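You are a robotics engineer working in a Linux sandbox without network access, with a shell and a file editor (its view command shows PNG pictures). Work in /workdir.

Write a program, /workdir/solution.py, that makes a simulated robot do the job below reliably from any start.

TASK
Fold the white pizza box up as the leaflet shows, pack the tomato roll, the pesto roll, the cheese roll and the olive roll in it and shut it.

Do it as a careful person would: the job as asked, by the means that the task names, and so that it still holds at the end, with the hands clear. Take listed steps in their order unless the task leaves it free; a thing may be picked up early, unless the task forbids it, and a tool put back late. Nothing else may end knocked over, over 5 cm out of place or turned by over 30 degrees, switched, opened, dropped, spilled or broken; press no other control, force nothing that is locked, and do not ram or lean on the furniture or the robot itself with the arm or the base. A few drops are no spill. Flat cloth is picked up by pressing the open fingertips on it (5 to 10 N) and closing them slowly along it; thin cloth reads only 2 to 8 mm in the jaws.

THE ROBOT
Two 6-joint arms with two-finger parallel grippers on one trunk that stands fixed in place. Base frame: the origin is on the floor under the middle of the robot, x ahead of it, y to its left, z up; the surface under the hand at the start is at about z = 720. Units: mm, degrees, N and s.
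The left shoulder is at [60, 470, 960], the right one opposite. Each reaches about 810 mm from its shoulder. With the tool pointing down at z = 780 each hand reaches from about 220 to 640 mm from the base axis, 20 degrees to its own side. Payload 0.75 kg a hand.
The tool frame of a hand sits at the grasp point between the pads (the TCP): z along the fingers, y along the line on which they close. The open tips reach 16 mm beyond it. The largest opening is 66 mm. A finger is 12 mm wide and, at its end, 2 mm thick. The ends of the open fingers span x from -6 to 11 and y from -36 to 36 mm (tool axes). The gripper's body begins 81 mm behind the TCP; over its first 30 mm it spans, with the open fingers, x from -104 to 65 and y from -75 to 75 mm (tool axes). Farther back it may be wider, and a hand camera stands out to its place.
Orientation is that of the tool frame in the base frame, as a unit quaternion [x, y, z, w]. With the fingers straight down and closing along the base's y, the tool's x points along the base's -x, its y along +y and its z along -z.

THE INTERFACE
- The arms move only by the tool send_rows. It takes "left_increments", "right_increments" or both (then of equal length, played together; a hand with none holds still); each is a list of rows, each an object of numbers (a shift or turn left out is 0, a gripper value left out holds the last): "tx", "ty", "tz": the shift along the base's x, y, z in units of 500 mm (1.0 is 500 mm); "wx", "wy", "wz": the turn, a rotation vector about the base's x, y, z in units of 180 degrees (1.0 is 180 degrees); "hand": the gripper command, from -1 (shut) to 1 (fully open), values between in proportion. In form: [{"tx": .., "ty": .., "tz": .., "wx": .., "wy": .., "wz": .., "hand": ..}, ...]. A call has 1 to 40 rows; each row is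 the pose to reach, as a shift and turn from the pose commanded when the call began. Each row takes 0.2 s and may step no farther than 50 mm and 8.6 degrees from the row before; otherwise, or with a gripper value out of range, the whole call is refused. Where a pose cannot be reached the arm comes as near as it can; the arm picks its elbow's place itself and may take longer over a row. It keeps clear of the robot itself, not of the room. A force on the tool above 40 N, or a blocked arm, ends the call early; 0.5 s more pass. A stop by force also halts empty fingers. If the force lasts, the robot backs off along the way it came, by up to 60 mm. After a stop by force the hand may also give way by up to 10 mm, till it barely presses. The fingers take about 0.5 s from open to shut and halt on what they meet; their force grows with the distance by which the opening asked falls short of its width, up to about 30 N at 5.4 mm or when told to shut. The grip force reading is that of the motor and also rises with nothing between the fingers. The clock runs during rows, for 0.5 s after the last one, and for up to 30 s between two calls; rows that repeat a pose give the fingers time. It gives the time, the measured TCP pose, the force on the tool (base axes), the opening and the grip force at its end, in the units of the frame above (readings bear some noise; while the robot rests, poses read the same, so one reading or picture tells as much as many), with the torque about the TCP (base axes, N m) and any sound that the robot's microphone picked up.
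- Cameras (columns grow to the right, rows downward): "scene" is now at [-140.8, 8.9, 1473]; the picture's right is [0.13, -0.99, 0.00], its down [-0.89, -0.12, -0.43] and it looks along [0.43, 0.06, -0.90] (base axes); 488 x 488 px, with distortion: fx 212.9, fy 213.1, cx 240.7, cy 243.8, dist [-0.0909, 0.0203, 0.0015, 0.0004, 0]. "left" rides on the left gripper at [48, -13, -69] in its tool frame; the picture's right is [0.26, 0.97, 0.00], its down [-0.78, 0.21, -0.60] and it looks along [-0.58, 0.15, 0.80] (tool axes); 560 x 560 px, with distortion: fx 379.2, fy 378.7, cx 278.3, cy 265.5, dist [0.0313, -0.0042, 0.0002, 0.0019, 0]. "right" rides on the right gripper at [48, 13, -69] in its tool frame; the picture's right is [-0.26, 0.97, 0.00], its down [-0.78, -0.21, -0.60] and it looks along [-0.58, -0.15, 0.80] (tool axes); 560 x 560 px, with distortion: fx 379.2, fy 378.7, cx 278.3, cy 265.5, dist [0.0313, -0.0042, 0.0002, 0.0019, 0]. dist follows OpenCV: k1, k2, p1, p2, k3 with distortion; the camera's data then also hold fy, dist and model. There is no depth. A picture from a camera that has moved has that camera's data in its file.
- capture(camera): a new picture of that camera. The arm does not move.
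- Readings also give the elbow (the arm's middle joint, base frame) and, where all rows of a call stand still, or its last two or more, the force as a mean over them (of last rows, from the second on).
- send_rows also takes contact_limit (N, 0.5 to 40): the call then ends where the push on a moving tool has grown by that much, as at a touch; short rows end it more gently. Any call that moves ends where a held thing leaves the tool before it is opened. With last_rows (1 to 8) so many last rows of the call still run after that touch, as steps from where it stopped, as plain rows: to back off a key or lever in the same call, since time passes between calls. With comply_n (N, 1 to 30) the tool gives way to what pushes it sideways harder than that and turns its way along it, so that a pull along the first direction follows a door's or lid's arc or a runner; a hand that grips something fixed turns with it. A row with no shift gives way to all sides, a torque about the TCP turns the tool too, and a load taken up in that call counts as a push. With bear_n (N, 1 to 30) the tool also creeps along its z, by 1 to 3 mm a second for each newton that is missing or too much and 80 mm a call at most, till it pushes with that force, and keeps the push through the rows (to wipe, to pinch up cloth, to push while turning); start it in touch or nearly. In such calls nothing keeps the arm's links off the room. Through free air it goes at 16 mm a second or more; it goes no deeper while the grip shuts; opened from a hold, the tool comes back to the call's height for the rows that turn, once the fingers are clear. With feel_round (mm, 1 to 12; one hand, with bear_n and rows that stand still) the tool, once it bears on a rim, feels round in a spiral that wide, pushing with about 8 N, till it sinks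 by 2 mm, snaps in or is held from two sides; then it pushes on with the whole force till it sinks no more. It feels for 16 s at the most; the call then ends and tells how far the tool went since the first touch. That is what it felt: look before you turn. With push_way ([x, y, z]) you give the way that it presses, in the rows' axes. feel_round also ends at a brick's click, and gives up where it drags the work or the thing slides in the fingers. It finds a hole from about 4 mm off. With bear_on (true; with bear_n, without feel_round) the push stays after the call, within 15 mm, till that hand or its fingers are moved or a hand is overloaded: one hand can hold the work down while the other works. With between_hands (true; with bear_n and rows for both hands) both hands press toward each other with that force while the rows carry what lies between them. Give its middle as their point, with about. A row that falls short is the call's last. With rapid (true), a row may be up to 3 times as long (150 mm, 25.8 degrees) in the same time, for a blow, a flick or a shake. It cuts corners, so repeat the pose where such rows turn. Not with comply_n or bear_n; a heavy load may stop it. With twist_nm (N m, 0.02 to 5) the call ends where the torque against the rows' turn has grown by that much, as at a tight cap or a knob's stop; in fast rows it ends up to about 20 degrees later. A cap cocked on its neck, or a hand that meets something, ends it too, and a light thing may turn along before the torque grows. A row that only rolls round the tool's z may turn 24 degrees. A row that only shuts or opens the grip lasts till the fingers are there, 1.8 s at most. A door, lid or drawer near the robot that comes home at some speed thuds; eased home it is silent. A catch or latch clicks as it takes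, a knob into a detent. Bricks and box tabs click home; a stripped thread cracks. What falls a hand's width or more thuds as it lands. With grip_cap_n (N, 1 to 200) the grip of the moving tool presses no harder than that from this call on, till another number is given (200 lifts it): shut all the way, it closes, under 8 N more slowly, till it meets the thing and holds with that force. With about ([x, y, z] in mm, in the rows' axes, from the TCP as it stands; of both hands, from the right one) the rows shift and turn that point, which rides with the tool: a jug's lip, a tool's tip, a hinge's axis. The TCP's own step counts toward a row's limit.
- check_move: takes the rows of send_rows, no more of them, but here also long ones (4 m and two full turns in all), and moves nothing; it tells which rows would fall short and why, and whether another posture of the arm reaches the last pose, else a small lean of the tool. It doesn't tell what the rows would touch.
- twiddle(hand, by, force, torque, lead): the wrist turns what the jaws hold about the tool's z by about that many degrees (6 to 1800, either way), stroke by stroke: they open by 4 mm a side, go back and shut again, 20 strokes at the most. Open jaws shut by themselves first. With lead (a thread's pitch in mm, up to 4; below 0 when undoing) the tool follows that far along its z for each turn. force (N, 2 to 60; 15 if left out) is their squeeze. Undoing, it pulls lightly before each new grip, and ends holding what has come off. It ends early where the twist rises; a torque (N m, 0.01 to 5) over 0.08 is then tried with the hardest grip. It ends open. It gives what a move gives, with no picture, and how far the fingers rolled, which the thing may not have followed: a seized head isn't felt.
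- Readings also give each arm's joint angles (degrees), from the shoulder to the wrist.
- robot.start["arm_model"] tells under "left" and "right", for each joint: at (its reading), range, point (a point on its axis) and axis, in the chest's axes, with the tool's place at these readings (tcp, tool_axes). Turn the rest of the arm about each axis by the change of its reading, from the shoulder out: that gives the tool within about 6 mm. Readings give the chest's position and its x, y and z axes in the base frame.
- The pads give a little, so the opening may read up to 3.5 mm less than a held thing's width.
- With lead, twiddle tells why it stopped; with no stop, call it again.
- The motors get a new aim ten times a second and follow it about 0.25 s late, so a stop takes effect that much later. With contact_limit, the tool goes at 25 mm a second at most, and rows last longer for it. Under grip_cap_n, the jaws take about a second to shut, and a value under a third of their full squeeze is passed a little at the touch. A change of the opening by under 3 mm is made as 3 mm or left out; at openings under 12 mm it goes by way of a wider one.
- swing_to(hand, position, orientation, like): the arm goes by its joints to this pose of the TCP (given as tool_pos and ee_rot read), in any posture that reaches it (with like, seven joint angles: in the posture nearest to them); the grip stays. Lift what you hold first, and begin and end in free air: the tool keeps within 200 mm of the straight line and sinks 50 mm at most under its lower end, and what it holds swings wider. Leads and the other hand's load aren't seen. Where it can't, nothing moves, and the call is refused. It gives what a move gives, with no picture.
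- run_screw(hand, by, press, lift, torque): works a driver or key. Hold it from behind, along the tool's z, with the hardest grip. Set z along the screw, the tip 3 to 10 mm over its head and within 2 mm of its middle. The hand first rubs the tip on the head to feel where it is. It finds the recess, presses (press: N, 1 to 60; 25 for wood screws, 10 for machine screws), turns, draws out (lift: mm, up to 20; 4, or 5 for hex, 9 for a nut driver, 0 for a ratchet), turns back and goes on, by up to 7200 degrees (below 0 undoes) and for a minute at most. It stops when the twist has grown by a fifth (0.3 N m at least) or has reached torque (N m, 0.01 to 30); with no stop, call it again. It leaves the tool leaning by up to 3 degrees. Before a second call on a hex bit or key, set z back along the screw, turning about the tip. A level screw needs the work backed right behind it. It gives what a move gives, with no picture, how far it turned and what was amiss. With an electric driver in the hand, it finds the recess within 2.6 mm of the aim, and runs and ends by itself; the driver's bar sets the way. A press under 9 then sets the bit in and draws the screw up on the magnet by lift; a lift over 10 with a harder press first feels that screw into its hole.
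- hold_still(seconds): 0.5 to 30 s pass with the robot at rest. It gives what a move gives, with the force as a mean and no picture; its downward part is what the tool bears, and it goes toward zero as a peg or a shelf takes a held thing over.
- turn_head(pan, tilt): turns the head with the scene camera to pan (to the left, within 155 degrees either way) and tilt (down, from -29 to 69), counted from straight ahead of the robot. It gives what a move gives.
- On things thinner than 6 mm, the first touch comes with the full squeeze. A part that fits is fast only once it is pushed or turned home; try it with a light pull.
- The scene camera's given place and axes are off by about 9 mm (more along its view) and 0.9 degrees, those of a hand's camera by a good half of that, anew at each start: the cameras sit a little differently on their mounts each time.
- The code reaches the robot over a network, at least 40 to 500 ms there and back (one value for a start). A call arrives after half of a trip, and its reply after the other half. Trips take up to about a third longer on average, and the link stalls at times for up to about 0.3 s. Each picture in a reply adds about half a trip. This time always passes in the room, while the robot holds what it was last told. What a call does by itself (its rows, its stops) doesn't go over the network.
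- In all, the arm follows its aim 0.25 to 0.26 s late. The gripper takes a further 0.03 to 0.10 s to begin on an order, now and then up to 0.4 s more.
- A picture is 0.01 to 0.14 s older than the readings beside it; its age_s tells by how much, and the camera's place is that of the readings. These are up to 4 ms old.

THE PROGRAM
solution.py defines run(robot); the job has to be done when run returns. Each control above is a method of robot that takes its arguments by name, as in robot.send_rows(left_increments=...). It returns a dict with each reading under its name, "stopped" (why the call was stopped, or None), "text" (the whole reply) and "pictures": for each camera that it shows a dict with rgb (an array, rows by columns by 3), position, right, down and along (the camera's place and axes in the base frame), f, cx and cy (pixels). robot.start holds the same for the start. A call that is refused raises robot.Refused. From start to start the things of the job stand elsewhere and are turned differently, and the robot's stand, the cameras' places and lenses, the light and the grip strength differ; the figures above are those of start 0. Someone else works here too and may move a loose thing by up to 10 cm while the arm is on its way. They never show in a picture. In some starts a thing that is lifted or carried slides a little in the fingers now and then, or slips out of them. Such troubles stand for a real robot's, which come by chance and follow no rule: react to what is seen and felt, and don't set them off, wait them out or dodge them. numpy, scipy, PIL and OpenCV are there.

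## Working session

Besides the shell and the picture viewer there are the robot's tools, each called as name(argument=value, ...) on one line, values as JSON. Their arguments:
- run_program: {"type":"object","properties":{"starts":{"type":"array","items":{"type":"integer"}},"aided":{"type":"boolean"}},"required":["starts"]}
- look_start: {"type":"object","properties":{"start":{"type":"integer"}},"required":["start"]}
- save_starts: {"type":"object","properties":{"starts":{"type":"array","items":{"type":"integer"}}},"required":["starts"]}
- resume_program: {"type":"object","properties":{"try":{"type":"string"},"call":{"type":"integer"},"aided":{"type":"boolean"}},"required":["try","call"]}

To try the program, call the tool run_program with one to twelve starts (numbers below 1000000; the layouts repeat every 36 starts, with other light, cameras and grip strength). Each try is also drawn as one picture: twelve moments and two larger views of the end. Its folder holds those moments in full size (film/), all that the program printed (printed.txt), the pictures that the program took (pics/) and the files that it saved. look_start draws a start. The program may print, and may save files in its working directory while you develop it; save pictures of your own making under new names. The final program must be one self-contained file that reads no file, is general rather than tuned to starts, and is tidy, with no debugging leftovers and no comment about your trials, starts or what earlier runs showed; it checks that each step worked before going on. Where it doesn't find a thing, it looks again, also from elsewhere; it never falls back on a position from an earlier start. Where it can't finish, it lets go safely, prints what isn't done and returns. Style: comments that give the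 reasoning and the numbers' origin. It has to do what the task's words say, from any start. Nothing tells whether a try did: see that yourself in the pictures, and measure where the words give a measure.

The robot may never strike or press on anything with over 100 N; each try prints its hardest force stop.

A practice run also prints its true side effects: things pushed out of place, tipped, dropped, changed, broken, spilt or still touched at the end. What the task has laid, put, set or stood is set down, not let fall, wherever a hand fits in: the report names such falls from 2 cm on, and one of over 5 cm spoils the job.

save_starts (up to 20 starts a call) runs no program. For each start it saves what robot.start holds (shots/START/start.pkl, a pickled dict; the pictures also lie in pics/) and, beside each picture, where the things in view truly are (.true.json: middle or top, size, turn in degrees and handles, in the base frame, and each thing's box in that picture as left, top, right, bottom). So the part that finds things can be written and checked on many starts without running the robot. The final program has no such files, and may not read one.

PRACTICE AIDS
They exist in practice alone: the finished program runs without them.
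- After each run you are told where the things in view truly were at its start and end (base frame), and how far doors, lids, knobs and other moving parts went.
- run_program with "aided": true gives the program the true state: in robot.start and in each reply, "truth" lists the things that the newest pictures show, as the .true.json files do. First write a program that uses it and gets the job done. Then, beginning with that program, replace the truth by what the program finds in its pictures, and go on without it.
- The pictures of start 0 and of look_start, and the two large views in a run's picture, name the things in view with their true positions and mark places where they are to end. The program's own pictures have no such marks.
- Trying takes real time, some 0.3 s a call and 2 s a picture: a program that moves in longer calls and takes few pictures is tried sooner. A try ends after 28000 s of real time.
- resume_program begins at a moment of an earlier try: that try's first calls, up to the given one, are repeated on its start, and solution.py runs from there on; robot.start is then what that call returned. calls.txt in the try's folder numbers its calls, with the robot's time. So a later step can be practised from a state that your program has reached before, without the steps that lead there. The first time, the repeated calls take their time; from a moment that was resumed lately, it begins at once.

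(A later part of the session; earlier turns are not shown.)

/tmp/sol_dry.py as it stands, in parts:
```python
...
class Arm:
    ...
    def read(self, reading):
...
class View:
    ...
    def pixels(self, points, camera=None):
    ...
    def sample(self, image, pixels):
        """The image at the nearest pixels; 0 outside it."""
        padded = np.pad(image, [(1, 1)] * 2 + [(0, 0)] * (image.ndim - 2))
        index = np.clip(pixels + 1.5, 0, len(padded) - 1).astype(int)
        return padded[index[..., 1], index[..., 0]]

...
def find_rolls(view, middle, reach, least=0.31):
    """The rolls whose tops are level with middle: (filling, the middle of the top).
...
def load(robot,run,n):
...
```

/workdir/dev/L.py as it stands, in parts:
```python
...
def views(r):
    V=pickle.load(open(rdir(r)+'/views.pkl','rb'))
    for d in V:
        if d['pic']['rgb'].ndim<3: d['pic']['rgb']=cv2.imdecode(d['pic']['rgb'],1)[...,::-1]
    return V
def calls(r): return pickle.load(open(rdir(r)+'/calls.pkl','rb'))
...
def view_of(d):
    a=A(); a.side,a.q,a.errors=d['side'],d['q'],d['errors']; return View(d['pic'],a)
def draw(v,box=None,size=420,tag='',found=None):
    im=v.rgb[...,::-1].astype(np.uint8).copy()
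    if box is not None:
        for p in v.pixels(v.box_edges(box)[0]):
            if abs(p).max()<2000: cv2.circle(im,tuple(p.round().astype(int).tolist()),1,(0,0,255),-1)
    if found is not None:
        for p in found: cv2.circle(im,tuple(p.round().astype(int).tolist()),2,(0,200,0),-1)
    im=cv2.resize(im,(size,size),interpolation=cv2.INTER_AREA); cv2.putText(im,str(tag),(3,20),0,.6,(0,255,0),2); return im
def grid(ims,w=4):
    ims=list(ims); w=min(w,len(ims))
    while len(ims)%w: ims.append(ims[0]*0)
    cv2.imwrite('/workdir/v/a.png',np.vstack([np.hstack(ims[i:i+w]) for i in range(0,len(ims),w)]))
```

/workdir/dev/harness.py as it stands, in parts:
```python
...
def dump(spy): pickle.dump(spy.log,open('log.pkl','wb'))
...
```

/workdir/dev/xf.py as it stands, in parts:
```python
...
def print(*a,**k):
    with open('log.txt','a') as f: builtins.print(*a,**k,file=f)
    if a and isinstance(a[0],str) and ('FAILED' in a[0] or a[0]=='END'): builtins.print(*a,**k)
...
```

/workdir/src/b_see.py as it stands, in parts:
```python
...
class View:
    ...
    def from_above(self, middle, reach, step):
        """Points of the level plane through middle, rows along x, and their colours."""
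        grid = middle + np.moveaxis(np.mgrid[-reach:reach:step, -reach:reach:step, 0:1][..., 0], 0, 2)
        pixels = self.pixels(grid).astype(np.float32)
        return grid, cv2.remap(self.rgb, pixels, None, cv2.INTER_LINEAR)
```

```bash
cd /workdir && cat dev/L.py; cat dev/rig.py; ls runs/121_start233; for s in 233 235 236 238 239 241 243 244 245 247 250 251; do echo == $s; grep -E "DROP|ABORT|UNGUIDED|FAILED|END" runs/121_start$s/log.txt | cut -c1-260; done
```

```text
import glob,pickle,sys,os
for _f in sorted(glob.glob('/workdir/src/*.py')): exec(compile(open(_f).read(),_f,'exec'))
np.set_printoptions(precision=1,suppress=True,linewidth=200)
TRUE={'near side':'left side','far side':'right side','near front ear':'left front ear','far front ear':'right front ear','near back ear':'left back ear','far back ear':'right back ear','near wing':'left lid wing','far wing':'right lid wing'}
def rdir(r): 
    a,_,b=r.partition(':'); return sorted(glob.glob(f'/workdir/runs/{a}_start{b or "*"}'))[0]
def views(r):
    V=pickle.load(open(rdir(r)+'/views.pkl','rb'))
    for d in V:
        if d['pic']['rgb'].ndim<3: d['pic']['rgb']=cv2.imdecode(d['pic']['rgb'],1)[...,::-1]
    return V
def calls(r): return pickle.load(open(rdir(r)+'/calls.pkl','rb'))
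class A: pass
def view_of(d):
    a=A(); a.side,a.q,a.errors=d['side'],d['q'],d['errors']; return View(d['pic'],a)
def draw(v,box=None,size=420,tag='',found=None):
    im=v.rgb[...,::-1].astype(np.uint8).copy()
    if box is not None:
        for p in v.pixels(v.box_edges(box)[0]):
            if abs(p).max()<2000: cv2.circle(im,tuple(p.round().astype(int).tolist()),1,(0,0,255),-1)
    if found is not None:
        for p in found: cv2.circle(im,tuple(p.round().astype(int).tolist()),2,(0,200,0),-1)
    im=cv2.resize(im,(size,size),interpolation=cv2.INTER_AREA); cv2.putText(im,str(tag),(3,20),0,.6,(0,255,0),2); return im
def grid(ims,w=4):
    ims=list(ims); w=min(w,len(ims))
    while len(ims)%w: ims.append(ims[0]*0)
    cv2.imwrite('/workdir/v/a.png',np.vstack([np.hstack(ims[i:i+w]) for i in range(0,len(ims),w)]))


# ===== dev harness
import pickle,os,sys,glob,time,traceback
np.set_printoptions(precision=1,suppress=True,linewidth=200)
DRY=os.getcwd()=='/tmp/dry'
TRUE={'near side':'left side','far side':'right side','near front ear':'left front ear','far front ear':'right front ear','near back ear':'left back ear','far back ear':'right back ear','near wing':'left lid wing','far wing':'right lid wing'}
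SHORT={n:''.join(w[0] for w in n.split()).upper() for n in PANELS if n!='floor'}; SHORT.update({'far wing':'FWG','near wing':'NWG'})
class Spy:
    def __init__(s,robot,n=0):
        s.r=robot; s.start=robot.start; s.Refused=robot.Refused; s.n=n; s.T={}; s.now={}; s.note(robot.start); s.views=[]; s.clock=0; s.calls=[]
    def note(s,r):
        s.last=r; s.clock=r.get('clock',getattr(s,'clock',0))
        if 'truth' in r:
            t=r['truth']; t=t['things'] if isinstance(t,dict) else t
            s.now={x['name'].replace('white pizza box','').strip():x for x in t}; s.T.update(s.now)
    def __getattr__(s,k):
        f=getattr(s.r,k)
        def g(**kw):
            r=f(**kw); s.n+=1; s.note(r)
            s.calls.append((s.n,k,sys._getframe(1).f_code.co_name,[x.name for x in traceback.extract_stack()][-7:-1],{a:b for a,b in r.items() if a not in('pictures','truth')},{a:(t.get('now'),t.get('centre'),t.get('yaw')) for a,t in s.now.items()}))
            snd=[l for l in r['text'].split('\n') if 'heard' in l or 'approached as far' in l]
            if snd or r['stopped']: print('  !',s.n,[x.name for x in traceback.extract_stack() if x.name not in('send','play','go','g','<module>')][-2:],(r['stopped'] or '')[:60],[l[:60] for l in snd])
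            return r
        return g
    def angles(s): return {n:s.now[TRUE.get(n,n)]['now'] for n in SHORT if TRUE.get(n,n) in s.now and 'now' in s.now[TRUE.get(n,n)]}
    def state(s):
        b=s.now.get('')
        return (f"{b['centre'][:2]} y{b['yaw']:.0f} " if b else '')+' '.join(f'{SHORT[n]}{a:.0f}' for n,a in s.angles().items() if abs(a)>.5)
def watch(cls,name,after):
    f=getattr(cls,name)
    def g(self,*a,**k):
        r=f(self,*a,**k); after(self,r,*a); return r
    g.__name__=name; setattr(cls,name,g)
def _shot(job,view,arm):
    s=job.robot; s.views.append(dict(n=s.n,side=arm.side,q=arm.q.copy(),errors=arm.errors.copy(),spot=job.box.spot,angles=job.box.angles,board=job.board,truth=s.now,pic=dict(s.last['pictures'][arm.side],rgb=cv2.imencode('.jpg',np.ascontiguousarray(s.last['pictures'][arm.side]['rgb'][...,::-1]),[cv2.IMWRITE_JPEG_QUALITY,97,cv2.IMWRITE_JPEG_SAMPLING_FACTOR,cv2.IMWRITE_JPEG_SAMPLING_FACTOR_444])[1]),why=[x.name for x in traceback.extract_stack()][-6:-2]))
def _look(job,r,arm,*creases):
    s=job.robot; A=s.angles(); b=s.now.get(''); d=job.box.spot-[*b['centre'][:2],b['yaw']] if b else job.box.spot
    print(f" {s.n}look{arm.side[0]} {d.round().astype(int)}",*[f"{SHORT[n]}{job.box.angles[n]:.0f}/{A.get(n,np.nan):.0f}" for n in creases],end=';')
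    if not DRY: save(job)
def _op(name):
    def f(job,r,*a):
        s=job.robot; F=[np.linalg.norm(c[4][h+'_contact_force']) for c in s.calls[-14:] if name in c[3] and 'left_contact_force' in c[4] for h in ('left','right')]
        m=[c[5].get(TRUE.get(a[0],a[0]),[0])[0] or 0 for c in s.calls[-9:]] if a and isinstance(a[0],str) else []
        print(f' {name}'+(f'(F{max(F):.0f}'+(f' max{max(m):.0f}' if m else '')+')' if F else ''),end='')
    return f
watch(Bench,'shoot',_shot); watch(Bench,'look',_look)
watch(Bench,'calibrate',lambda job,r,arm:print(f' {job.robot.n}cal',arm.errors[:6],job.box.spot,end=';'))
watch(Bench,'find_table_edge',lambda job,r:print(' edge',job.edge,end=';'))
watch(Bench,'look_at_board',lambda job,r:print(f' {job.robot.n}board',job.board.round(),job.robot.now.get('serving board',{}).get('centre','')[:2],end=';'))
for _n in ('nip','sweep','bend','roll_front','seat_front','lift_lid','move_roll','close_lid'): watch(Job,_n,_op(_n))
for _n in ('drag_box','carry_by_side','survey_box','survey_board','drag_board'): watch(Bench,_n,_op(_n))
def save(job):
    s=job.robot; job.robot=None
    state=dict(job.__dict__,arms=None,**{a.side:dict({k:v for k,v in a.__dict__.items() if k!='other'},lens={k:v for k,v in a.lens.__dict__.items() if k in('lens','open')}) for a in job.arms},box=(job.box.spot,job.box.angles))
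    job.robot=s; pickle.dump(state,open(f'ck_{s.n}.pkl','wb'))
def load(robot,run,n):
    job=Job.__new__(Job); st=pickle.load(open(glob.glob(f'/workdir/runs/{run}*')[0]+f'/ck_{n}.pkl','rb')); job.__dict__=st
    for h in ('left','right'): a=Arm.__new__(Arm); a.__dict__=st[h]; setattr(job,h,a)
    for h in ('left','right'):
        a=st[h]; v=View.__new__(View)
        if hasattr(a,'lens'): v.__dict__=a.lens
        else:
            V=[d for d in pickle.load(open(glob.glob(f'/workdir/runs/064_start{run.split("start")[1]}')[0]+'/views.pkl','rb')) if d['side']==h][:7]; v=View(V[0]['pic'],a)
            for d in V: v.open|=View(d['pic'],a).open
            c,ax=camera_of(V[0]['pic']); p,t=forward(h,V[0]['q']); a.mount=t.T@(c-p),t.T@ax
        a.lens=v
    job.arms=job.left,job.right; job.left.other,job.right.other=job.right,job.left; job.box=Box(*st['box']); job.robot=Spy(robot,n); return job
def drive(job,steps):
    s=job.robot
    try:
        for step in steps:
            job.stage=step.__name__; step(); job.done=step.__name__; save(job); print(f'\n== {step.__name__} ck{s.n} t{s.clock:.0f} {s.state() if VERBOSE else ""}')
        for arm in job.arms: job.withdraw(arm)
        print('END',s.state())
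    except Exception as e:
        print('\nFAILED',s.n,repr(e),[f'{x.name}:{x.lineno}' for x in traceback.extract_tb(e.__traceback__)][1:],s.state())
    finally:
        if not DRY: pickle.dump(s.views,open('views.pkl','wb')); pickle.dump(s.calls,open('calls.pkl','wb'))
VERBOSE=False
def run(robot):
    job=load(robot,*RESUME) if RESUME else Job(Spy(robot))
    steps=list(job.steps()); names=[f.__name__ for f in steps]
    first=0 if not RESUME else names.index(job.stage)+(job.stage==job.done) if job.stage in names else 2
    drive(job,steps[first:names.index(LAST)+1 if LAST else None])
calls.pkl
calls.txt
ck_112.pkl
ck_123.pkl
ck_139.pkl
ck_150.pkl
ck_175.pkl
ck_187.pkl
ck_203.pkl
ck_213.pkl
ck_229.pkl
ck_239.pkl
ck_262.pkl
ck_264.pkl
ck_274.pkl
ck_291.pkl
ck_302.pkl
ck_321.pkl
ck_333.pkl
ck_335.pkl
ck_351.pkl
ck_361.pkl
ck_37.pkl
ck_377.pkl
ck_387.pkl
ck_395.pkl
ck_432.pkl
ck_446.pkl
ck_462.pkl
ck_469.pkl
ck_479.pkl
ck_482.pkl
ck_495.pkl
ck_498.pkl
ck_502.pkl
ck_512.pkl
ck_515.pkl
ck_517.pkl
ck_528.pkl
ck_532.pkl
ck_534.pkl
ck_555.pkl
ck_56.pkl
ck_574.pkl
ck_58.pkl
ck_593.pkl
ck_614.pkl
ck_631.pkl
ck_646.pkl
ck_648.pkl
ck_669.pkl
ck_674.pkl
ck_69.pkl
ck_716.pkl
ck_727.pkl
ck_758.pkl
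ck_80.pkl
ck_96.pkl
film
film.png
log.txt
pics
printed.txt
solution.py
views.pkl
== 233
DROP 551 v=-116 [('tom', [459.0, -184.0, 730.0], 180), ('pes', [400.0, -238.0, 742.0], 0), ('che', [399.0, -369.0, 742.0], 0), ('oli', [334.0, -307.0, 742.0], 0)]
DROP 610 v=-82 [('tom', [459.0, -184.0, 730.0], 180), ('pes', [459.0, 56.0, 733.0], 0), ('che', [376.0, 56.0, 733.0], 0), ('oli', [442.0, -8.0, 733.0], 180)]
 move_roll(F19) 614lookr [-3  3  0]; move_roll(F26) 631lookr [-3  3  0]; 634board [ 404. -295.  136.] [399.0, -304.0];FAILED pack only 3 of the rolls are in the box
ABORT 0 659
END [418.0, 155.0] y-1 BW88 L94 FWG88 FBE90 NS90 NWG88 NBE90
== 235
DROP 506 v=-65 [('tom', [474.0, -48.0, 733.0], 0), ('pes', [470.0, -227.0, 742.0], 0), ('che', [388.0, -330.0, 742.0], 0), ('oli', [375.0, -241.0, 742.0], 0)]
DROP 573 v=-73 [('tom', [470.0, 43.0, 733.0], 0), ('pes', [394.0, 50.0, 733.0], 0), ('che', [461.0, -8.0, 733.0], 180), ('oli', [375.0, -241.0, 742.0], 0)]
ABORT 0 621
END [428.0, 194.0] y-6 WT86 BW88 L94 FS90 FWG88 FBE90 NS90 NWG88 NFE90 NBE90
== 236
DROP 492 v=-77 [('tom', [432.0, 7.0, 733.0], 180), ('pes', [418.0, -355.0, 742.0], 0), ('che', [392.0, -226.0, 742.0], 0), ('oli', [468.0, -273.0, 742.0], 0)]
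DROP 563 v=-120 [('tom', [428.0, 9.0, 733.0], 180), ('pes', [454.0, 64.0, 733.0], 0), ('che', [375.0, 77.0, 733.0], 0), ('oli', [468.0, -101.0, 730.0], 0)]
 move_roll(F22) 567lookr [-4 -4  0]; 570board [ 395. -292.  -34.] [405.0, -290.0]; move_roll(F31) 586lookr [-4 -4 -1]; 589board [ 395. -294.  -34.] [405.0, -290.0];FAILED pack only 3 of the rolls are in the box
ABORT 1 626
END [425.0, 216.0] y-1 WT88 BW88 L94 FS90 FWG88 FBE90 NS90 NWG88 NFE90 NBE90
== 238
DROP 505 v=-69 [('tom', [425.0, -48.0, 733.0], 0), ('pes', [329.0, -289.0, 742.0], 0), ('che', [459.0, -309.0, 742.0], 0), ('oli', [388.0, -365.0, 742.0], 0)]
DROP 580 v=-66 [('tom', [425.0, -48.0, 733.0], 0), ('pes', [456.0, 52.0, 733.0], 0), ('che', [374.0, 50.0, 733.0], 0), ('oli', [369.0, -47.0, 733.0], 0)]
ABORT 1 620
END [420.0, 190.0] y-1 WT89 BW88 L92 FS90 FWG88 FBE90 NS90 NWG88 NBE90
== 239
DROP 485 v=-99 [('tom', [465.0, -173.0, 730.0], 180), ('pes', [460.0, -283.0, 742.0], 0), ('che', [330.0, -307.0, 742.0], 0), ('oli', [379.0, -231.0, 742.0], 0)]
DROP 544 v=-74 [('tom', [465.0, -173.0, 730.0], 180), ('pes', [455.0, 50.0, 733.0], 0), ('che', [370.0, 48.0, 733.0], 0), ('oli', [440.0, -8.0, 733.0], 180)]
 move_roll(F24) 548lookr [1 5 0]; 551board [ 394. -283.  -34.] [395.0, -295.0];FAILED pack only 2 of the rolls are in the box
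UNGUIDED 582
FAILED 724 GiveUp('the lid does not stay shut') ['shut:1891'] [429.0, -10.0] y-8 FW89 WT89 IW90 L57 LF14 FWG86 NS89 NWG85 NFE90 NBE92
== 241
DROP 464 v=-81 [('tom', [459.0, 0.0, 733.0], 180), ('pes', [350.0, -238.0, 742.0], 0), ('che', [456.0, -316.0, 742.0], 0), ('oli', [367.0, -332.0, 742.0], 0)]
 move_roll(F18) 468lookr [-2  3  1]; 474lookr [-2  4  1]; 480lookr [-2  4  1]; 483board [ 402. -274.   12.] [403.0, -277.0]; 488lookr [-2  4  1]; 491board [ 401. -275.   12.] [403.0, -277.0]; 496lookr [-2  4  1]; 499board [ 402. -275.   12.] [403.0, -277.0]; 5
ABORT 0 563
FAILED 628 GiveUp('the box does not slide') ['put_board_back:1898', 'slide:1195'] [412.0, 116.0] y-3 WT89 BW26 L22 LF76 FWG88 FBE90 NS89 NWG87 NFE90 NBE90
== 243
DROP 468 v=-82 [('tom', [406.0, 12.0, 733.0], 180), ('pes', [336.0, -304.0, 742.0], 0), ('che', [427.0, -208.0, 742.0], 0), ('oli', [432.0, -298.0, 742.0], 0)]
DROP 539 v=-121 [('tom', [405.0, 12.0, 733.0], 180), ('pes', [461.0, 62.0, 733.0], 0), ('che', [368.0, 70.0, 733.0], 0), ('oli', [469.0, -119.0, 745.0], 102)]
 move_roll(F22) 543lookr [-4 -5 -1]; 546board [ 374. -262.  -88.] [382.0, -256.0]; 563lookr [-4 -5 -1]; 566board [ 375. -261.  -88.] [382.0, -256.0]; 583lookr [-4 -6 -1]; 586board [ 375. -261.  -86.] [382.0, -256.0]; 603lookr [-4 -5 -1]; 606board [ 376. -260. 
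ABORT 0 650
END [420.0, 119.0] y0 BW88 L94 FBE90 NS90 NWG88 NBE90
== 244
DROP 484 v=-98 [('tom', [424.0, -161.0, 730.0], 180), ('pes', [331.0, -299.0, 742.0], 0), ('che', [462.0, -293.0, 742.0], 0), ('oli', [404.0, -361.0, 742.0], 0)]
DROP 543 v=-110 [('tom', [423.0, -161.0, 730.0], 180), ('pes', [461.0, 54.0, 733.0], 0), ('che', [382.0, 57.0, 733.0], 0), ('oli', [443.0, -112.0, 730.0], 179)]
 move_roll(F20) 547lookr [3 3 1]; 550board [ 398. -286.  -40.] [396.0, -296.0]; 561lookr [3 3 1]; 564board [ 399. -285.  -40.] [396.0, -296.0]; 575lookr [3 3 1]; 578board [ 399. -285.  -40.] [396.0, -296.0]; 589lookr [3 3 1]; 592board [ 397. -287.  -40.] [396.
UNGUIDED 623
FAILED 783 GiveUp('the lid does not stay shut') ['shut:1891'] [428.0, -58.0] y-3 WT91 BW53 L56 LF27 FWG86 NS89 NWG86 NFE90 NBE93
== 245
DROP 522 v=-60 [('tom', [463.0, -41.0, 733.0], 0), ('pes', [387.0, -230.0, 742.0], 0), ('che', [414.0, -359.0, 742.0], 0), ('oli', [337.0, -312.0, 742.0], 0)]
DROP 603 v=-66 [('tom', [463.0, -41.0, 733.0], 0), ('pes', [464.0, 59.0, 733.0], 0), ('che', [382.0, 57.0, 733.0], 0), ('oli', [371.0, 2.0, 733.0], 180)]
ABORT 2 652
END [418.0, 167.0] y-1 BW88 L94 FS90 FWG88 FBE90 NS90 NWG88 NBE90
== 247
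DROP 509 v=-74 [('tom', [439.0, -7.0, 733.0], 180), ('pes', [469.0, -302.0, 742.0], 0), ('che', [338.0, -295.0, 742.0], 0), ('oli', [402.0, -233.0, 742.0], 0)]
DROP 580 v=-104 [('tom', [439.0, -7.0, 733.0], 180), ('pes', [461.0, 53.0, 733.0], 0), ('che', [381.0, 55.0, 733.0], 0), ('oli', [360.0, -126.0, 730.0], 180)]
 move_roll(F20) 584lookr [-6  3  0]; 587board [ 399. -300.   44.] [403.0, -299.0];FAILED pack only 3 of the rolls are in the box
ABORT 1 618
END [422.0, 107.0] y-1 BW88 L94 FBE90 NWG88 NBE90
== 250
DROP 470 v=-89 [('tom', [444.0, -19.0, 733.0], 180), ('pes', [433.0, -362.0, 742.0], 0), ('che', [439.0, -231.0, 742.0], 0), ('oli', [501.0, -293.0, 742.0], 0)]
DROP 529 v=-94 [('tom', [442.0, -19.0, 733.0], 180), ('pes', [475.0, 55.0, 733.0], 0), ('che', [398.0, 56.0, 733.0], 0), ('oli', [538.0, -143.0, 730.0], 180)]
 move_roll(F23) 533lookr [-3 -3  0]; 536board [ 436. -300.  -46.] [437.0, -296.0];FAILED pack only 2 of the rolls are in the box
ABORT 1 567
END [438.0, 182.0] y-3 BW88 L94 FS90 FWG88 FBE90 NS90 NWG88 NBE90
== 251
DROP 550 v=-102 [('tom', [419.0, -133.0, 730.0], 180), ('pes', [428.0, -312.0, 742.0], 0), ('che', [344.0, -211.0, 742.0], 0), ('oli', [434.0, -216.0, 742.0], 0)]
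DROP 609 v=-95 [('tom', [419.0, -133.0, 730.0], 180), ('pes', [468.0, 55.0, 733.0], 0), ('che', [389.0, 54.0, 733.0], 0), ('oli', [465.0, -92.0, 781.0], 15)]
 move_roll(F22) 613lookr [-10   3   0]; 616board [ 375. -260.   -4.] [386.0, -261.0]; 627lookr [-10   2   0]; 630board [ 375. -260.   -4.] [386.0, -261.0]; 641lookr [-10   2   0]; 644board [ 376. -259.   -4.] [386.0, -261.0]; 655lookr [-10   3   0]; 658board [
ABORT 2 750
FAILED 784 GiveUp('the box is not to be seen') ['shut:1879', 'slide:1194', 'g:1951', 'look:1091', 'g:1951', 'survey_box:1007'] [425.0, 10.0] y-1 L43 LF75 FWG88 NWG88
```

```bash
cd /workdir && cat > /tmp/a.py <<'E'
exec(open('/workdir/dev/L.py').read())
ims=[]
for s,ns in ((233,(631,634)),(239,(548,551)),(241,(474,483)),(243,(543,546)),(244,(547,550)),(251,(613,616))):
    V=views(f'121:{s}')
    for n in ns:
        d=min(V,key=lambda d:abs(d['n']-n)); ims.append(draw(view_of(d),None,450,f'{s} {d["n"]}'))
grid(ims)
E
python3 /tmp/a.py; grep -A1 -E "^DROP" runs/121_start241/log.txt | cut -c1-900; grep -A1 -E "^DROP" runs/121_start244/log.txt | cut -c1-900
```

```text
DROP 464 v=-81 [('tom', [459.0, 0.0, 733.0], 180), ('pes', [350.0, -238.0, 742.0], 0), ('che', [456.0, -316.0, 742.0], 0), ('oli', [367.0, -332.0, 742.0], 0)]
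 move_roll(F18) 468lookr [-2  3  1]; 474lookr [-2  4  1]; 480lookr [-2  4  1]; 483board [ 402. -274.   12.] [403.0, -277.0]; 488lookr [-2  4  1]; 491board [ 401. -275.   12.] [403.0, -277.0]; 496lookr [-2  4  1]; 499board [ 402. -275.   12.] [403.0, -277.0]; 504lookr [-2  3  1]; 507board [ 401. -276.   12.] [403.0, -277.0]; 512lookr [-2  4  1]; 515board [ 400. -276.   12.] [403.0, -277.0]; 520lookr [-2  4  1]; 523board [ 402. -274.   12.] [403.0, -277.0]; 528lookr [-2  4  1]; 531board [ 401. -274.   12.] [403.0, -277.0]; 536lookr [-2  4  1]; 539board [ 402. -275.   12.] [403.0, -277.0]; 544lookr [-2  4  1]; 547board [ 401. -275.   12.] [403.0, -277.0];FAILED pack only 1 of the rolls are in the box
DROP 484 v=-98 [('tom', [424.0, -161.0, 730.0], 180), ('pes', [331.0, -299.0, 742.0], 0), ('che', [462.0, -293.0, 742.0], 0), ('oli', [404.0, -361.0, 742.0], 0)]
 move_roll(F16) 488lookr [3 2 1]; 491board [ 399. -294.   50.] [396.0, -296.0]; move_roll(F28) 507lookr [3 2 1]; 510board [ 400. -293.   50.] [396.0, -296.0]; move_roll(F26) 526lookr [2 1 1]; 529board [ 398. -286.  -40.] [396.0, -296.0];
DROP 543 v=-110 [('tom', [423.0, -161.0, 730.0], 180), ('pes', [461.0, 54.0, 733.0], 0), ('che', [382.0, 57.0, 733.0], 0), ('oli', [443.0, -112.0, 730.0], 179)]
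 move_roll(F20) 547lookr [3 3 1]; 550board [ 398. -286.  -40.] [396.0, -296.0]; 561lookr [3 3 1]; 564board [ 399. -285.  -40.] [396.0, -296.0]; 575lookr [3 3 1]; 578board [ 399. -285.  -40.] [396.0, -296.0]; 589lookr [3 3 1]; 592board [ 397. -287.  -40.] [396.0, -296.0];FAILED pack only 2 of the rolls are in the box
```

View /workdir/v/a.png

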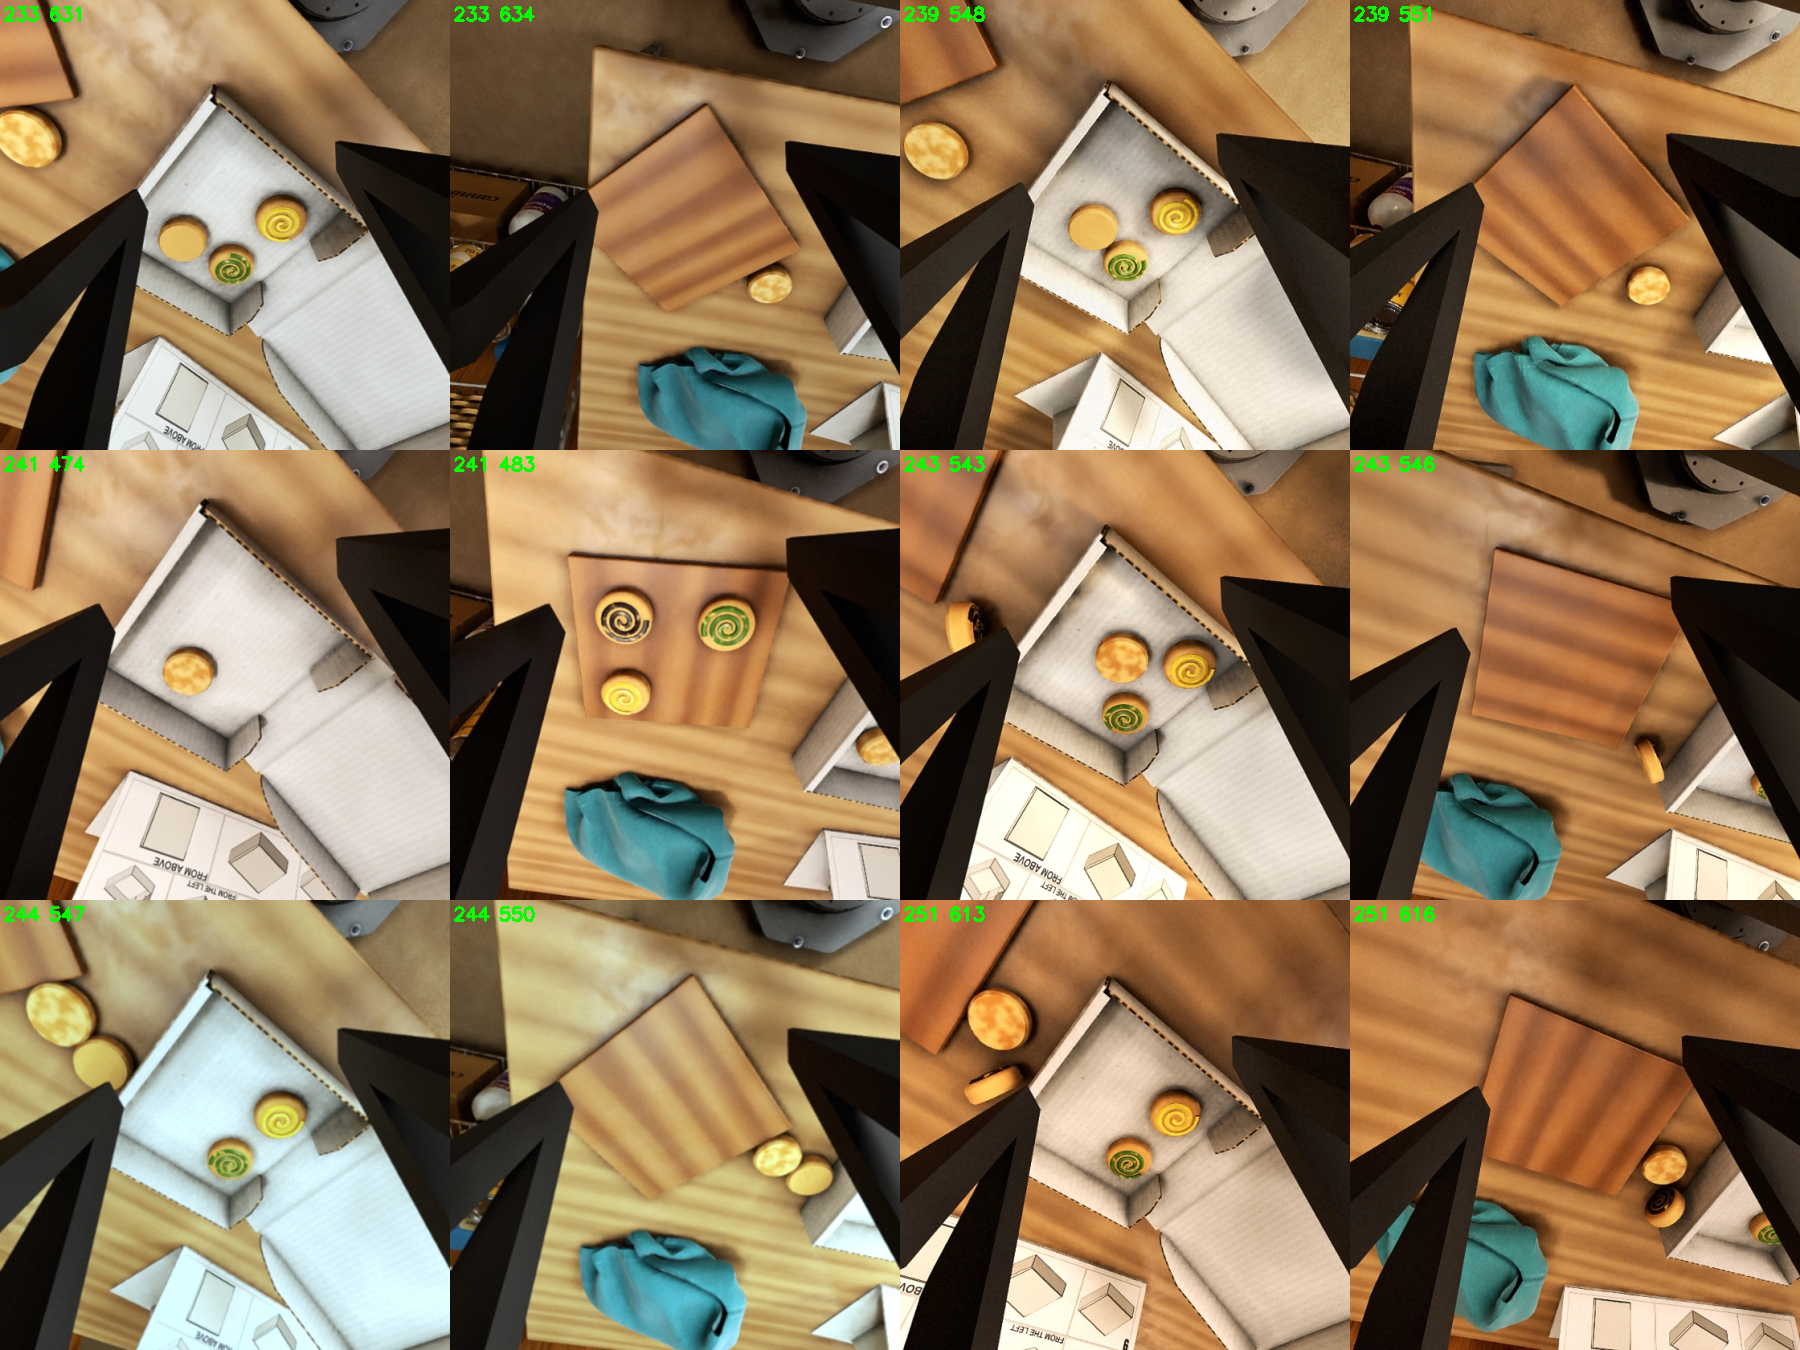

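```bash
cd /workdir && cat > /tmp/a.py <<'E'
exec(open('/workdir/dev/L.py').read())
for s,a,b in ((241,480,492),(238,505,545),(238,580,612)):
    print('==',s)
    for c in calls(f'121:{s}'):
        if a<=c[0]<=b:
            r=c[4]; print(c[0],c[1][:4],[x for x in c[3] if x not in('g','go','send','play','drive','run','pack')][-2:],r.get('right_tool_pos'),r.get('right_opening'),(r['stopped'] or '')[:30],[(k[:3],v[1][:2]) for k,v in c[5].items() if k.endswith('roll') and k[:3] in('tom','oli')] if c[1]=='capture' else '')
E
python3 /tmp/a.py; cat runs/121_start235/printed.txt
```

```text
== 241
480 capt ['view_from', 'shoot'] None None  [('tom', [459.0, 0.0]), ('oli', [367.0, -332.0])]
481 capt ['packed_rolls', 'shoot'] None None  [('tom', [459.0, 0.0]), ('oli', [367.0, -332.0])]
482 send ['move_to', 'travel'] [276.2, -305.7, 940.5] 66.1  
483 capt ['view_from', 'shoot'] None None  [('tom', [459.0, 0.0]), ('oli', [367.0, -332.0])]
484 send ['move_to', 'travel'] [346.3, -237.5, 818.8] 66.1  
485 capt ['move_roll', 'shoot'] None None  [('tom', [459.0, 0.0]), ('oli', [367.0, -332.0])]
486 send ['rise'] [345.4, -237.5, 858.0] 66.1  
487 send ['move_to', 'travel'] [318.2, -62.8, 931.3] 66.1  
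488 capt ['view_from', 'shoot'] None None  [('tom', [459.0, 0.0]), ('oli', [367.0, -332.0])]
489 capt ['packed_rolls', 'shoot'] None None  [('tom', [459.0, 0.0]), ('oli', [367.0, -332.0])]
490 send ['move_to', 'travel'] [278.6, -304.5, 939.4] 66.1  
491 capt ['view_from', 'shoot'] None None  [('tom', [459.0, 0.0]), ('oli', [367.0, -332.0])]
492 send ['move_to', 'travel'] [348.6, -239.3, 819.2] 66.1  
== 238
505 capt ['move_roll', 'shoot'] None None  [('tom', [425.0, -48.0]), ('oli', [388.0, -365.0])]
506 send ['grip'] [438.0, -63.2, 807.0] 62.2  
507 send ['rise'] [436.9, -61.1, 877.4] 62.2  
508 send ['move_to', 'travel'] [310.9, -69.7, 933.7] 65.9  
509 capt ['view_from', 'shoot'] None None  [('tom', [425.0, -48.0]), ('oli', [388.0, -365.0])]
510 capt ['packed_rolls', 'shoot'] None None  [('tom', [425.0, -48.0]), ('oli', [388.0, -365.0])]
511 send ['move_to', 'travel'] [426.4, -51.8, 812.5] 65.9  
512 capt ['move_roll', 'shoot'] None None  [('tom', [425.0, -48.0]), ('oli', [388.0, -365.0])]
513 send ['move_roll'] [428.4, -49.9, 772.7] 65.9  
514 capt ['move_roll', 'shoot'] None None  [('tom', [425.0, -48.0]), ('oli', [388.0, -365.0])]
515 send ['rise'] [429.7, -49.6, 813.4] 65.9  
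516 send ['move_to', 'travel'] [310.2, -69.8, 929.9] 65.9  
517 capt ['view_from', 'shoot'] None None  [('tom', [425.0, -48.0]), ('oli', [388.0, -365.0])]
518 capt ['packed_rolls', 'shoot'] None None  [('tom', [425.0, -48.0]), ('oli', [388.0, -365.0])]
519 send ['move_to', 'travel'] [427.2, -50.7, 812.4] 65.9  
520 capt ['move_roll', 'shoot'] None None  [('tom', [425.0, -48.0]), ('oli', [388.0, -365.0])]
521 send ['move_roll'] [427.1, -51.0, 772.2] 65.9  
522 capt ['move_roll', 'shoot'] None None  [('tom', [425.0, -48.0]), ('oli', [388.0, -365.0])]
523 send ['rise'] [428.1, -49.3, 814.0] 65.9  
524 send ['move_to', 'travel'] [310.6, -69.5, 930.6] 65.9  
525 capt ['view_from', 'shoot'] None None  [('tom', [425.0, -48.0]), ('oli', [388.0, -365.0])]
526 capt ['packed_rolls', 'shoot'] None None  [('tom', [425.0, -48.0]), ('oli', [388.0, -365.0])]
527 send ['move_to', 'travel'] [261.5, -323.0, 938.9] 65.9  
528 capt ['view_from', 'shoot'] None None  [('tom', [425.0, -48.0]), ('oli', [388.0, -365.0])]
529 send ['move_to', 'travel'] [330.5, -289.8, 821.4] 65.9  
530 capt ['move_roll', 'shoot'] None None  [('tom', [425.0, -48.0]), ('oli', [388.0, -365.0])]
531 send ['move_roll'] [329.5, -288.7, 782.0] 65.9  
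532 capt ['move_roll', 'shoot'] None None  [('tom', [425.0, -48.0]), ('oli', [388.0, -365.0])]
533 send ['move_roll'] [331.3, -292.3, 782.0] 65.9  
534 send ['feel_down'] [330.3, -293.2, 764.8] 65.9  
535 send ['move_roll'] [331.3, -293.0, 757.3] 65.9  
536 send ['grip'] [333.7, -293.5, 756.7] 42.9  
537 send ['move_roll'] [331.7, -293.9, 810.8] 42.2  
538 send ['move_roll'] [458.5, 41.3, 807.5] 42.2  
539 send ['move_roll'] [459.4, 42.3, 760.0] 42.2  
540 send ['move_roll'] [459.2, 41.7, 746.3] 42.2  
541 send ['grip'] [459.1, 41.6, 746.2] 62.2  
542 send ['rise'] [458.7, 43.1, 816.8] 62.2  
543 send ['move_to', 'travel'] [308.5, -71.1, 929.1] 65.9  
544 capt ['view_from', 'shoot'] None None  [('tom', [425.0, -48.0]), ('oli', [388.0, -365.0])]
545 capt ['packed_rolls', 'shoot'] None None  [('tom', [425.0, -48.0]), ('oli', [388.0, -365.0])]
== 238
580 capt ['move_roll', 'shoot'] None None  [('tom', [425.0, -48.0]), ('oli', [369.0, -47.0])]
581 send ['grip'] [371.7, -57.9, 806.4] 62.2  
582 send ['rise'] [372.4, -57.6, 876.4] 62.2  
583 send ['move_to', 'travel'] [309.5, -71.4, 929.3] 65.9  
584 capt ['view_from', 'shoot'] None None  [('tom', [425.0, -48.0]), ('oli', [369.0, -47.0])]
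585 capt ['packed_rolls', 'shoot'] None None  [('tom', [425.0, -48.0]), ('oli', [369.0, -47.0])]
586 send ['move_to', 'travel'] [371.4, -49.4, 809.3] 65.9  
587 capt ['move_roll', 'shoot'] None None  [('tom', [425.0, -48.0]), ('oli', [369.0, -47.0])]
588 send ['move_roll'] [371.4, -49.7, 769.3] 65.9  
589 capt ['move_roll', 'shoot'] None None  [('tom', [425.0, -48.0]), ('oli', [369.0, -47.0])]
590 send ['move_roll'] [370.8, -50.8, 767.6] 65.9  
591 send ['feel_down'] [371.9, -50.6, 754.8] 65.9  
592 send ['move_roll'] [374.5, -48.0, 752.8] 65.9  
593 send ['grip'] [377.6, -48.0, 748.1] 45.1  
594 send ['move_roll'] [373.0, -51.4, 805.8] 45.1  
595 send ['move_roll'] [369.2, -26.6, 806.1] 45.1  
596 send ['move_roll'] [369.3, -24.9, 756.9] 45.1  
597 send ['move_roll'] [369.7, -24.2, 746.9] 45.5  
598 send ['grip'] [369.6, -24.1, 746.7] 62.2  
599 send ['rise'] [369.4, -22.8, 816.4] 62.2  
600 send ['move_to', 'travel'] [308.8, -71.0, 929.7] 65.9  
601 capt ['view_from', 'shoot'] None None  [('tom', [426.0, -46.0]), ('oli', [362.0, -21.0])]
602 capt ['packed_rolls', 'shoot'] None None  [('tom', [426.0, -46.0]), ('oli', [362.0, -21.0])]
603 send ['move_to', 'travel'] [308.7, -71.3, 929.7] 65.9  
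604 capt ['view_from', 'shoot'] None None  [('tom', [426.0, -46.0]), ('oli', [362.0, -21.0])]
605 send ['move_to', 'travel'] [422.0, -83.4, 859.7] 40.0  
606 capt ['hover', 'shoot'] None None  [('tom', [426.0, -46.0]), ('oli', [362.0, -21.0])]
607 send ['land'] [428.2, -83.4, 816.3] 40.0  
608 send ['touch_down'] [423.3, -87.4, 798.9] 40.0  
609 send ['touch_down'] [420.5, -89.1, 790.7] 40.0  
610 send ['touch_down'] [420.6, -89.2, 790.6] 40.0  
611 send ['move_to', 'travel'] [420.6, -89.2, 790.5] 40.0  
612 send ['close_lid'] [420.6, -89.2, 790.5] 40.0  
END [428.0, 194.0] y-6 WT86 BW88 L94 FS90 FWG88 FBE90 NS90 NWG88 NFE90 NBE90
```

```bash
cd /workdir && cat > /tmp/a.py <<'E'
exec(open('/workdir/dev/L.py').read())
ims=[]
for s,ns,k in ((241,(485,493),'pesto roll'),(238,(512,514),'tomato roll')):
    V=views(f'121:{s}')
    for n in ns:
        d=min(V,key=lambda d:abs(d['n']-n)); v=view_of(d); ims.append(draw(v,None,450,f'{s} {d["n"]}'))
        c=np.array(d['truth'][k]['centre'])+[0,0,10]
        print(s,n,c,find_rolls(v,c,60),find_rolls(v,c,60,0.2))
        g,rgb=v.from_above(c,60,1.0); col=rgb[np.linalg.norm(g-c,axis=2)<19]+1; print(np.round(np.percentile(col[:,0]/col[:,2],[50,80,95]),3).tolist())
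grid(ims)
E
python3 /tmp/a.py; grep -n "class View" -A75 src/b_see.py
```

```text
241 485 [ 350. -238.  752.] [] [('pesto', array([ 351., -233.,  752.]))]
[1.0, 2.598, 3.753]
241 493 [ 350. -238.  752.] [] [('pesto', array([ 351., -233.,  752.]))]
[1.0, 2.638, 3.715]
238 512 [425. -48. 743.] [('olive', array([427., -45., 743.]))] [('olive', array([427., -45., 743.]))]
[4.854, 9.655, 23.113]
238 514 [425. -48. 743.] [] [('tomato', array([425., -46., 743.]))]
[2.039, 5.013, 16.033]
168:class View:
169-    """A picture with its lens, and the place of its camera."""
170-
171-    def __init__(self, picture, arm=None):
172-        self.rgb = picture['rgb'].astype(np.float32)
173-        self.lens = [picture[key] for key in ('f', 'fy', 'cx', 'cy')] + list(picture['dist'][:4])
174-        self.told = self.camera = camera_of(picture)
175-        if arm:
176-            self.side, self.q = arm.side, arm.q.copy()
177-            self.camera = self.corrected(arm.errors)
178-        smooth = cv2.GaussianBlur(self.rgb, (0, 0), 0.8)
179-        red, green, blue = np.moveaxis(smooth, 2, 0)
180-        # The robot is the only large black thing over the table.
181-        dark = (smooth.max(2) < 0.36 * np.percentile(smooth.max(2), 90)).astype(np.uint8)
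182-        size = 11 if arm else 3
183-        dark = cv2.morphologyEx(dark, cv2.MORPH_OPEN, np.ones((size, size)))
184-        self.open = cv2.dilate(dark, np.ones((size + 2, size + 2))) == 0
185-        # Wood and the card's brown cut have about half as much blue as red, whatever the shade;
186-        # the board has three fifths as much green as red, the table four fifths.
187-        self.white = (blue - 0.5 * red) / 100
188-        self.reddish = (red - green) / (red + 20) / 0.2
189-
190-    def corrected(self, errors):
191-        """The hand camera's place, given the errors of its arm."""
192-        read, read_axes = forward(self.side, self.q)
193-        true, axes = forward(self.side, self.q + errors[:6])
194-        return (true + axes @ (read_axes.T @ (self.told[0] - read) + errors[6:9]),
195-                axes @ turn(errors[9:]) @ read_axes.T @ self.told[1])
196-
197-    def pixels(self, points, camera=None):
198-        centre, axes = camera or self.camera
199-        fx, fy, cx, cy, k1, k2, p1, p2 = self.lens
200-        x, y, z = np.moveaxis((points - centre) @ axes, -1, 0)
201-        x, y = x / np.maximum(z, 5), y / np.maximum(z, 5)
202-        r = np.minimum(x * x + y * y, 3)  # beyond the picture's corners the lens model fails
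203-        radial = 1 + k1 * r + k2 * r * r
204-        return np.stack([fx * (x * radial + 2 * p1 * x * y + p2 * (r + 2 * x * x)) + cx,
205-                         fy * (y * radial + 2 * p2 * x * y + p1 * (r + 2 * y * y)) + cy], -1)
206-
207-    def sample(self, image, pixels):
208-        """The image at the nearest pixels; 0 outside it."""
209-        padded = np.pad(image, [(1, 1)] * 2 + [(0, 0)] * (image.ndim - 2))
210-        index = np.clip(pixels + 1.5, 0, len(padded) - 1).astype(int)
211-        return padded[index[..., 1], index[..., 0]]
212-
213-    def normals(self, points, outward, along):
214-        """Pixels of edge points, and the edge's outward normal in the picture."""
215-        pixels = self.pixels(points)
216-        across = (self.pixels(points + along) - pixels)[:, ::-1] * [1, -1]
217-        across *= np.sign((across * (self.pixels(points + outward) - pixels)).sum(1))[:, None]
218-        return pixels, across / (np.linalg.norm(across, axis=1)[:, None] + 1e-9)
219-
220-    def slopes(self, image, blur):
221-        """The way in which the image falls; every clear edge counts the same, as about 1."""
222-        smooth = cv2.GaussianBlur(image, (0, 0), blur)
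223-        slopes = -np.dstack(np.gradient(smooth)[::-1]) * blur * 2.5 / 0.35
224-        slopes /= np.maximum(1, np.linalg.norm(slopes, axis=2))[..., None]
225-        return slopes * self.open[..., None]
226-
227-    def search(self, image, edges, spot, reach, turns, step):
228-        """Slide and turn a thing's edges (points, outward, along) to where the image falls off."""
229-        middle, best = place(spot, [0, 0, 0]), (-np.inf, spot)
230-        pixel = np.linalg.norm(middle - self.camera[0]) / self.lens[0]
231-        slopes = self.slopes(image, max(1.2, 0.65 * step / pixel))
232-        shifts = np.mgrid[-reach:reach + 1:step, -reach:reach + 1:step, 0:1].reshape(3, -1).T
233-        points, outward, along = (e[::len(e) // 150 + 1] for e in edges)
234-        for angle in turns:
235-            axes = rz(angle)
236-            turned = middle + (points - middle) @ axes.T
237-            normals = self.normals(turned, outward @ axes.T, along @ axes.T)[1]
238-            score = (self.sample(slopes, self.pixels(turned + shifts[:, None])) * normals).sum(2).mean(1)
239-            best = max(best, (score.max(), spot + [*shifts[score.argmax(), :2], angle]), key=lambda b: b[0])
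240-        return best
241-
242-    def align(self, box):
243-        """Turn the camera, by up to 13 degrees, to where the box's outline fits the picture best."""
```

View /workdir/v/a.png

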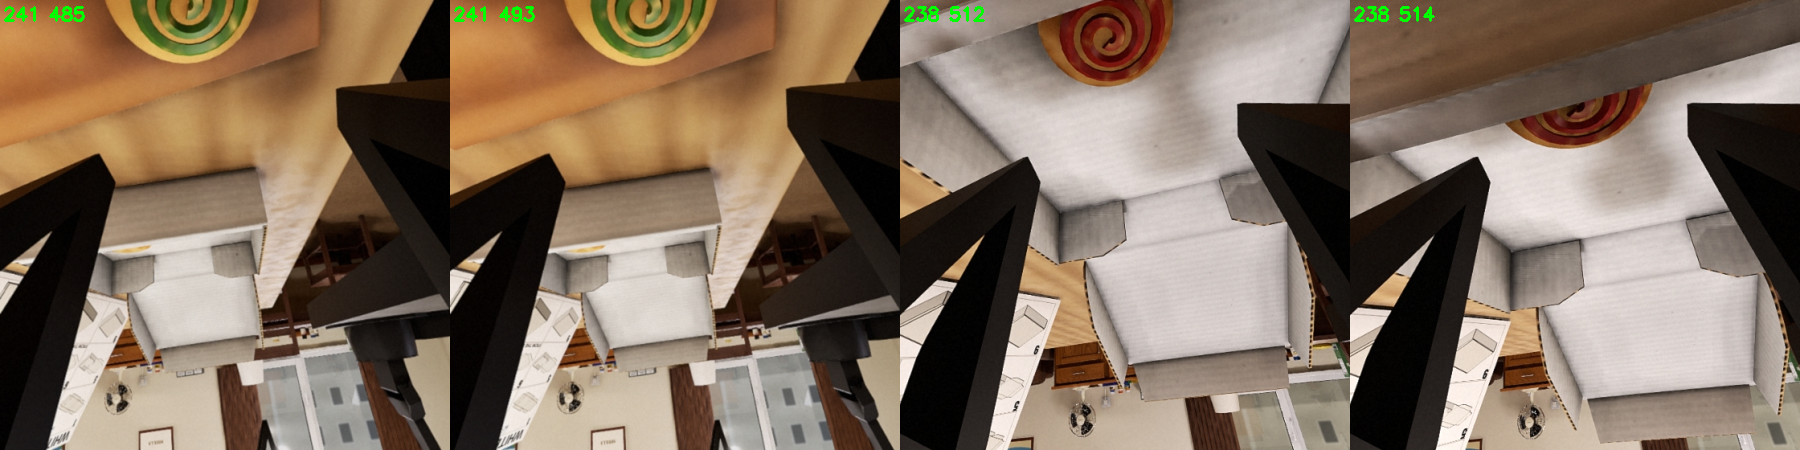

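```bash
cd /workdir && grep -n "def from_above" -A14 src/b_see.py; cat > /tmp/mkset.py <<'E'
exec(open('/workdir/dev/L.py').read())
S=[]
for r in sorted(glob.glob('/workdir/runs/1[012]*_start*/views.pkl')):
    try: V=pickle.load(open(r,'rb'))
    except Exception as e: continue
    for d in V:
        if d['side']=='right' and d['truth'] and any(w in d['why'] for w in('packed_rolls','loose_rolls','move_roll','look_at_board')) and 'look' not in d['why']:
            d['run']=r.split('/')[-2]; S.append(d)
print(len(S)); import collections; print(collections.Counter(d['run'][:3] for d in S)); print(collections.Counter(tuple(d['why']) for d in S))
pickle.dump(S,open('/tmp/rollset.pkl','wb'))
E
python3 /tmp/mkset.py; ls -la /tmp/rollset.pkl
```

```text
354:    def from_above(self, middle, reach, step):
355-        """Points of the level plane through middle, rows along x, and their colours."""
356-        grid = middle + np.moveaxis(np.mgrid[-reach:reach:step, -reach:reach:step, 0:1][..., 0], 0, 2)
357-        pixels = self.pixels(grid).astype(np.float32)
358-        return grid, cv2.remap(self.rgb, pixels, None, cv2.INTER_LINEAR)
1346
Counter({'121': 503, '106': 232, '104': 194, '117': 191, '111': 121, '103': 101, '105': 4})
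Counter({('g', 'look_at_board', '<genexpr>', 'view_from'): 520, ('drive', 'pack', 'g', 'move_roll'): 284, ('run', 'drive', 'pack', 'packed_rolls'): 177, ('pack', 'pack', 'g', 'move_roll'): 144, ('drive', 'pack', 'pack', 'packed_rolls'): 99, ('pack', 'loose_rolls', '<genexpr>', 'view_from'): 99, ('pack', 'g', 'move_roll', 'go'): 23})
-rw-r--r-- 1 agent agent 193864677 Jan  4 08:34 /tmp/rollset.pkl
```

```bash
cd /workdir && cat > /tmp/a.py <<'E'
exec(open('/workdir/dev/L.py').read())
S=pickle.load(open('/tmp/rollset.pkl','rb'))
def V(d):
    d=dict(d,pic=dict(d['pic']))
    if d['pic']['rgb'].ndim<3: d['pic']['rgb']=cv2.imdecode(d['pic']['rgb'],1)[...,::-1]
    return view_of(d)
ims=[];seen=set()
for d in S:
    for k,t in d['truth'].items():
        if k.endswith('roll') and t.get('tilt',0)>170:
            key=(d['run'],k,d['why'][-1])
            if key in seen: continue
            v=V(d); c=np.array(t['centre'])+[0,0,10]; p=v.pixels(c)
            if p.min()<10 or p.max()>550 or not v.sample(v.open,p): continue
            seen.add(key)
            g,rgb=v.from_above(c,45,0.5); im=rgb[...,::-1].astype(np.uint8).copy(); cv2.circle(im,(90,90),53,(255,0,0),1); cv2.putText(im,f"{d['run'][-3:]} {d['n']} {k[:3]}",(2,12),0,.45,(0,255,0),1); ims.append(im)
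print(len(ims)); grid(ims[:60],10)
print({k:(t['size']) for k,t in d['truth'].items() if k.endswith('roll')})
E
python3 /tmp/a.py
```

```text
52
{'tomato roll': [53.0, 53.0, 20.0], 'pesto roll': [53.0, 53.0, 20.0], 'cheese roll': [53.0, 53.0, 20.0], 'olive roll': [53.0, 53.0, 20.0]}
```

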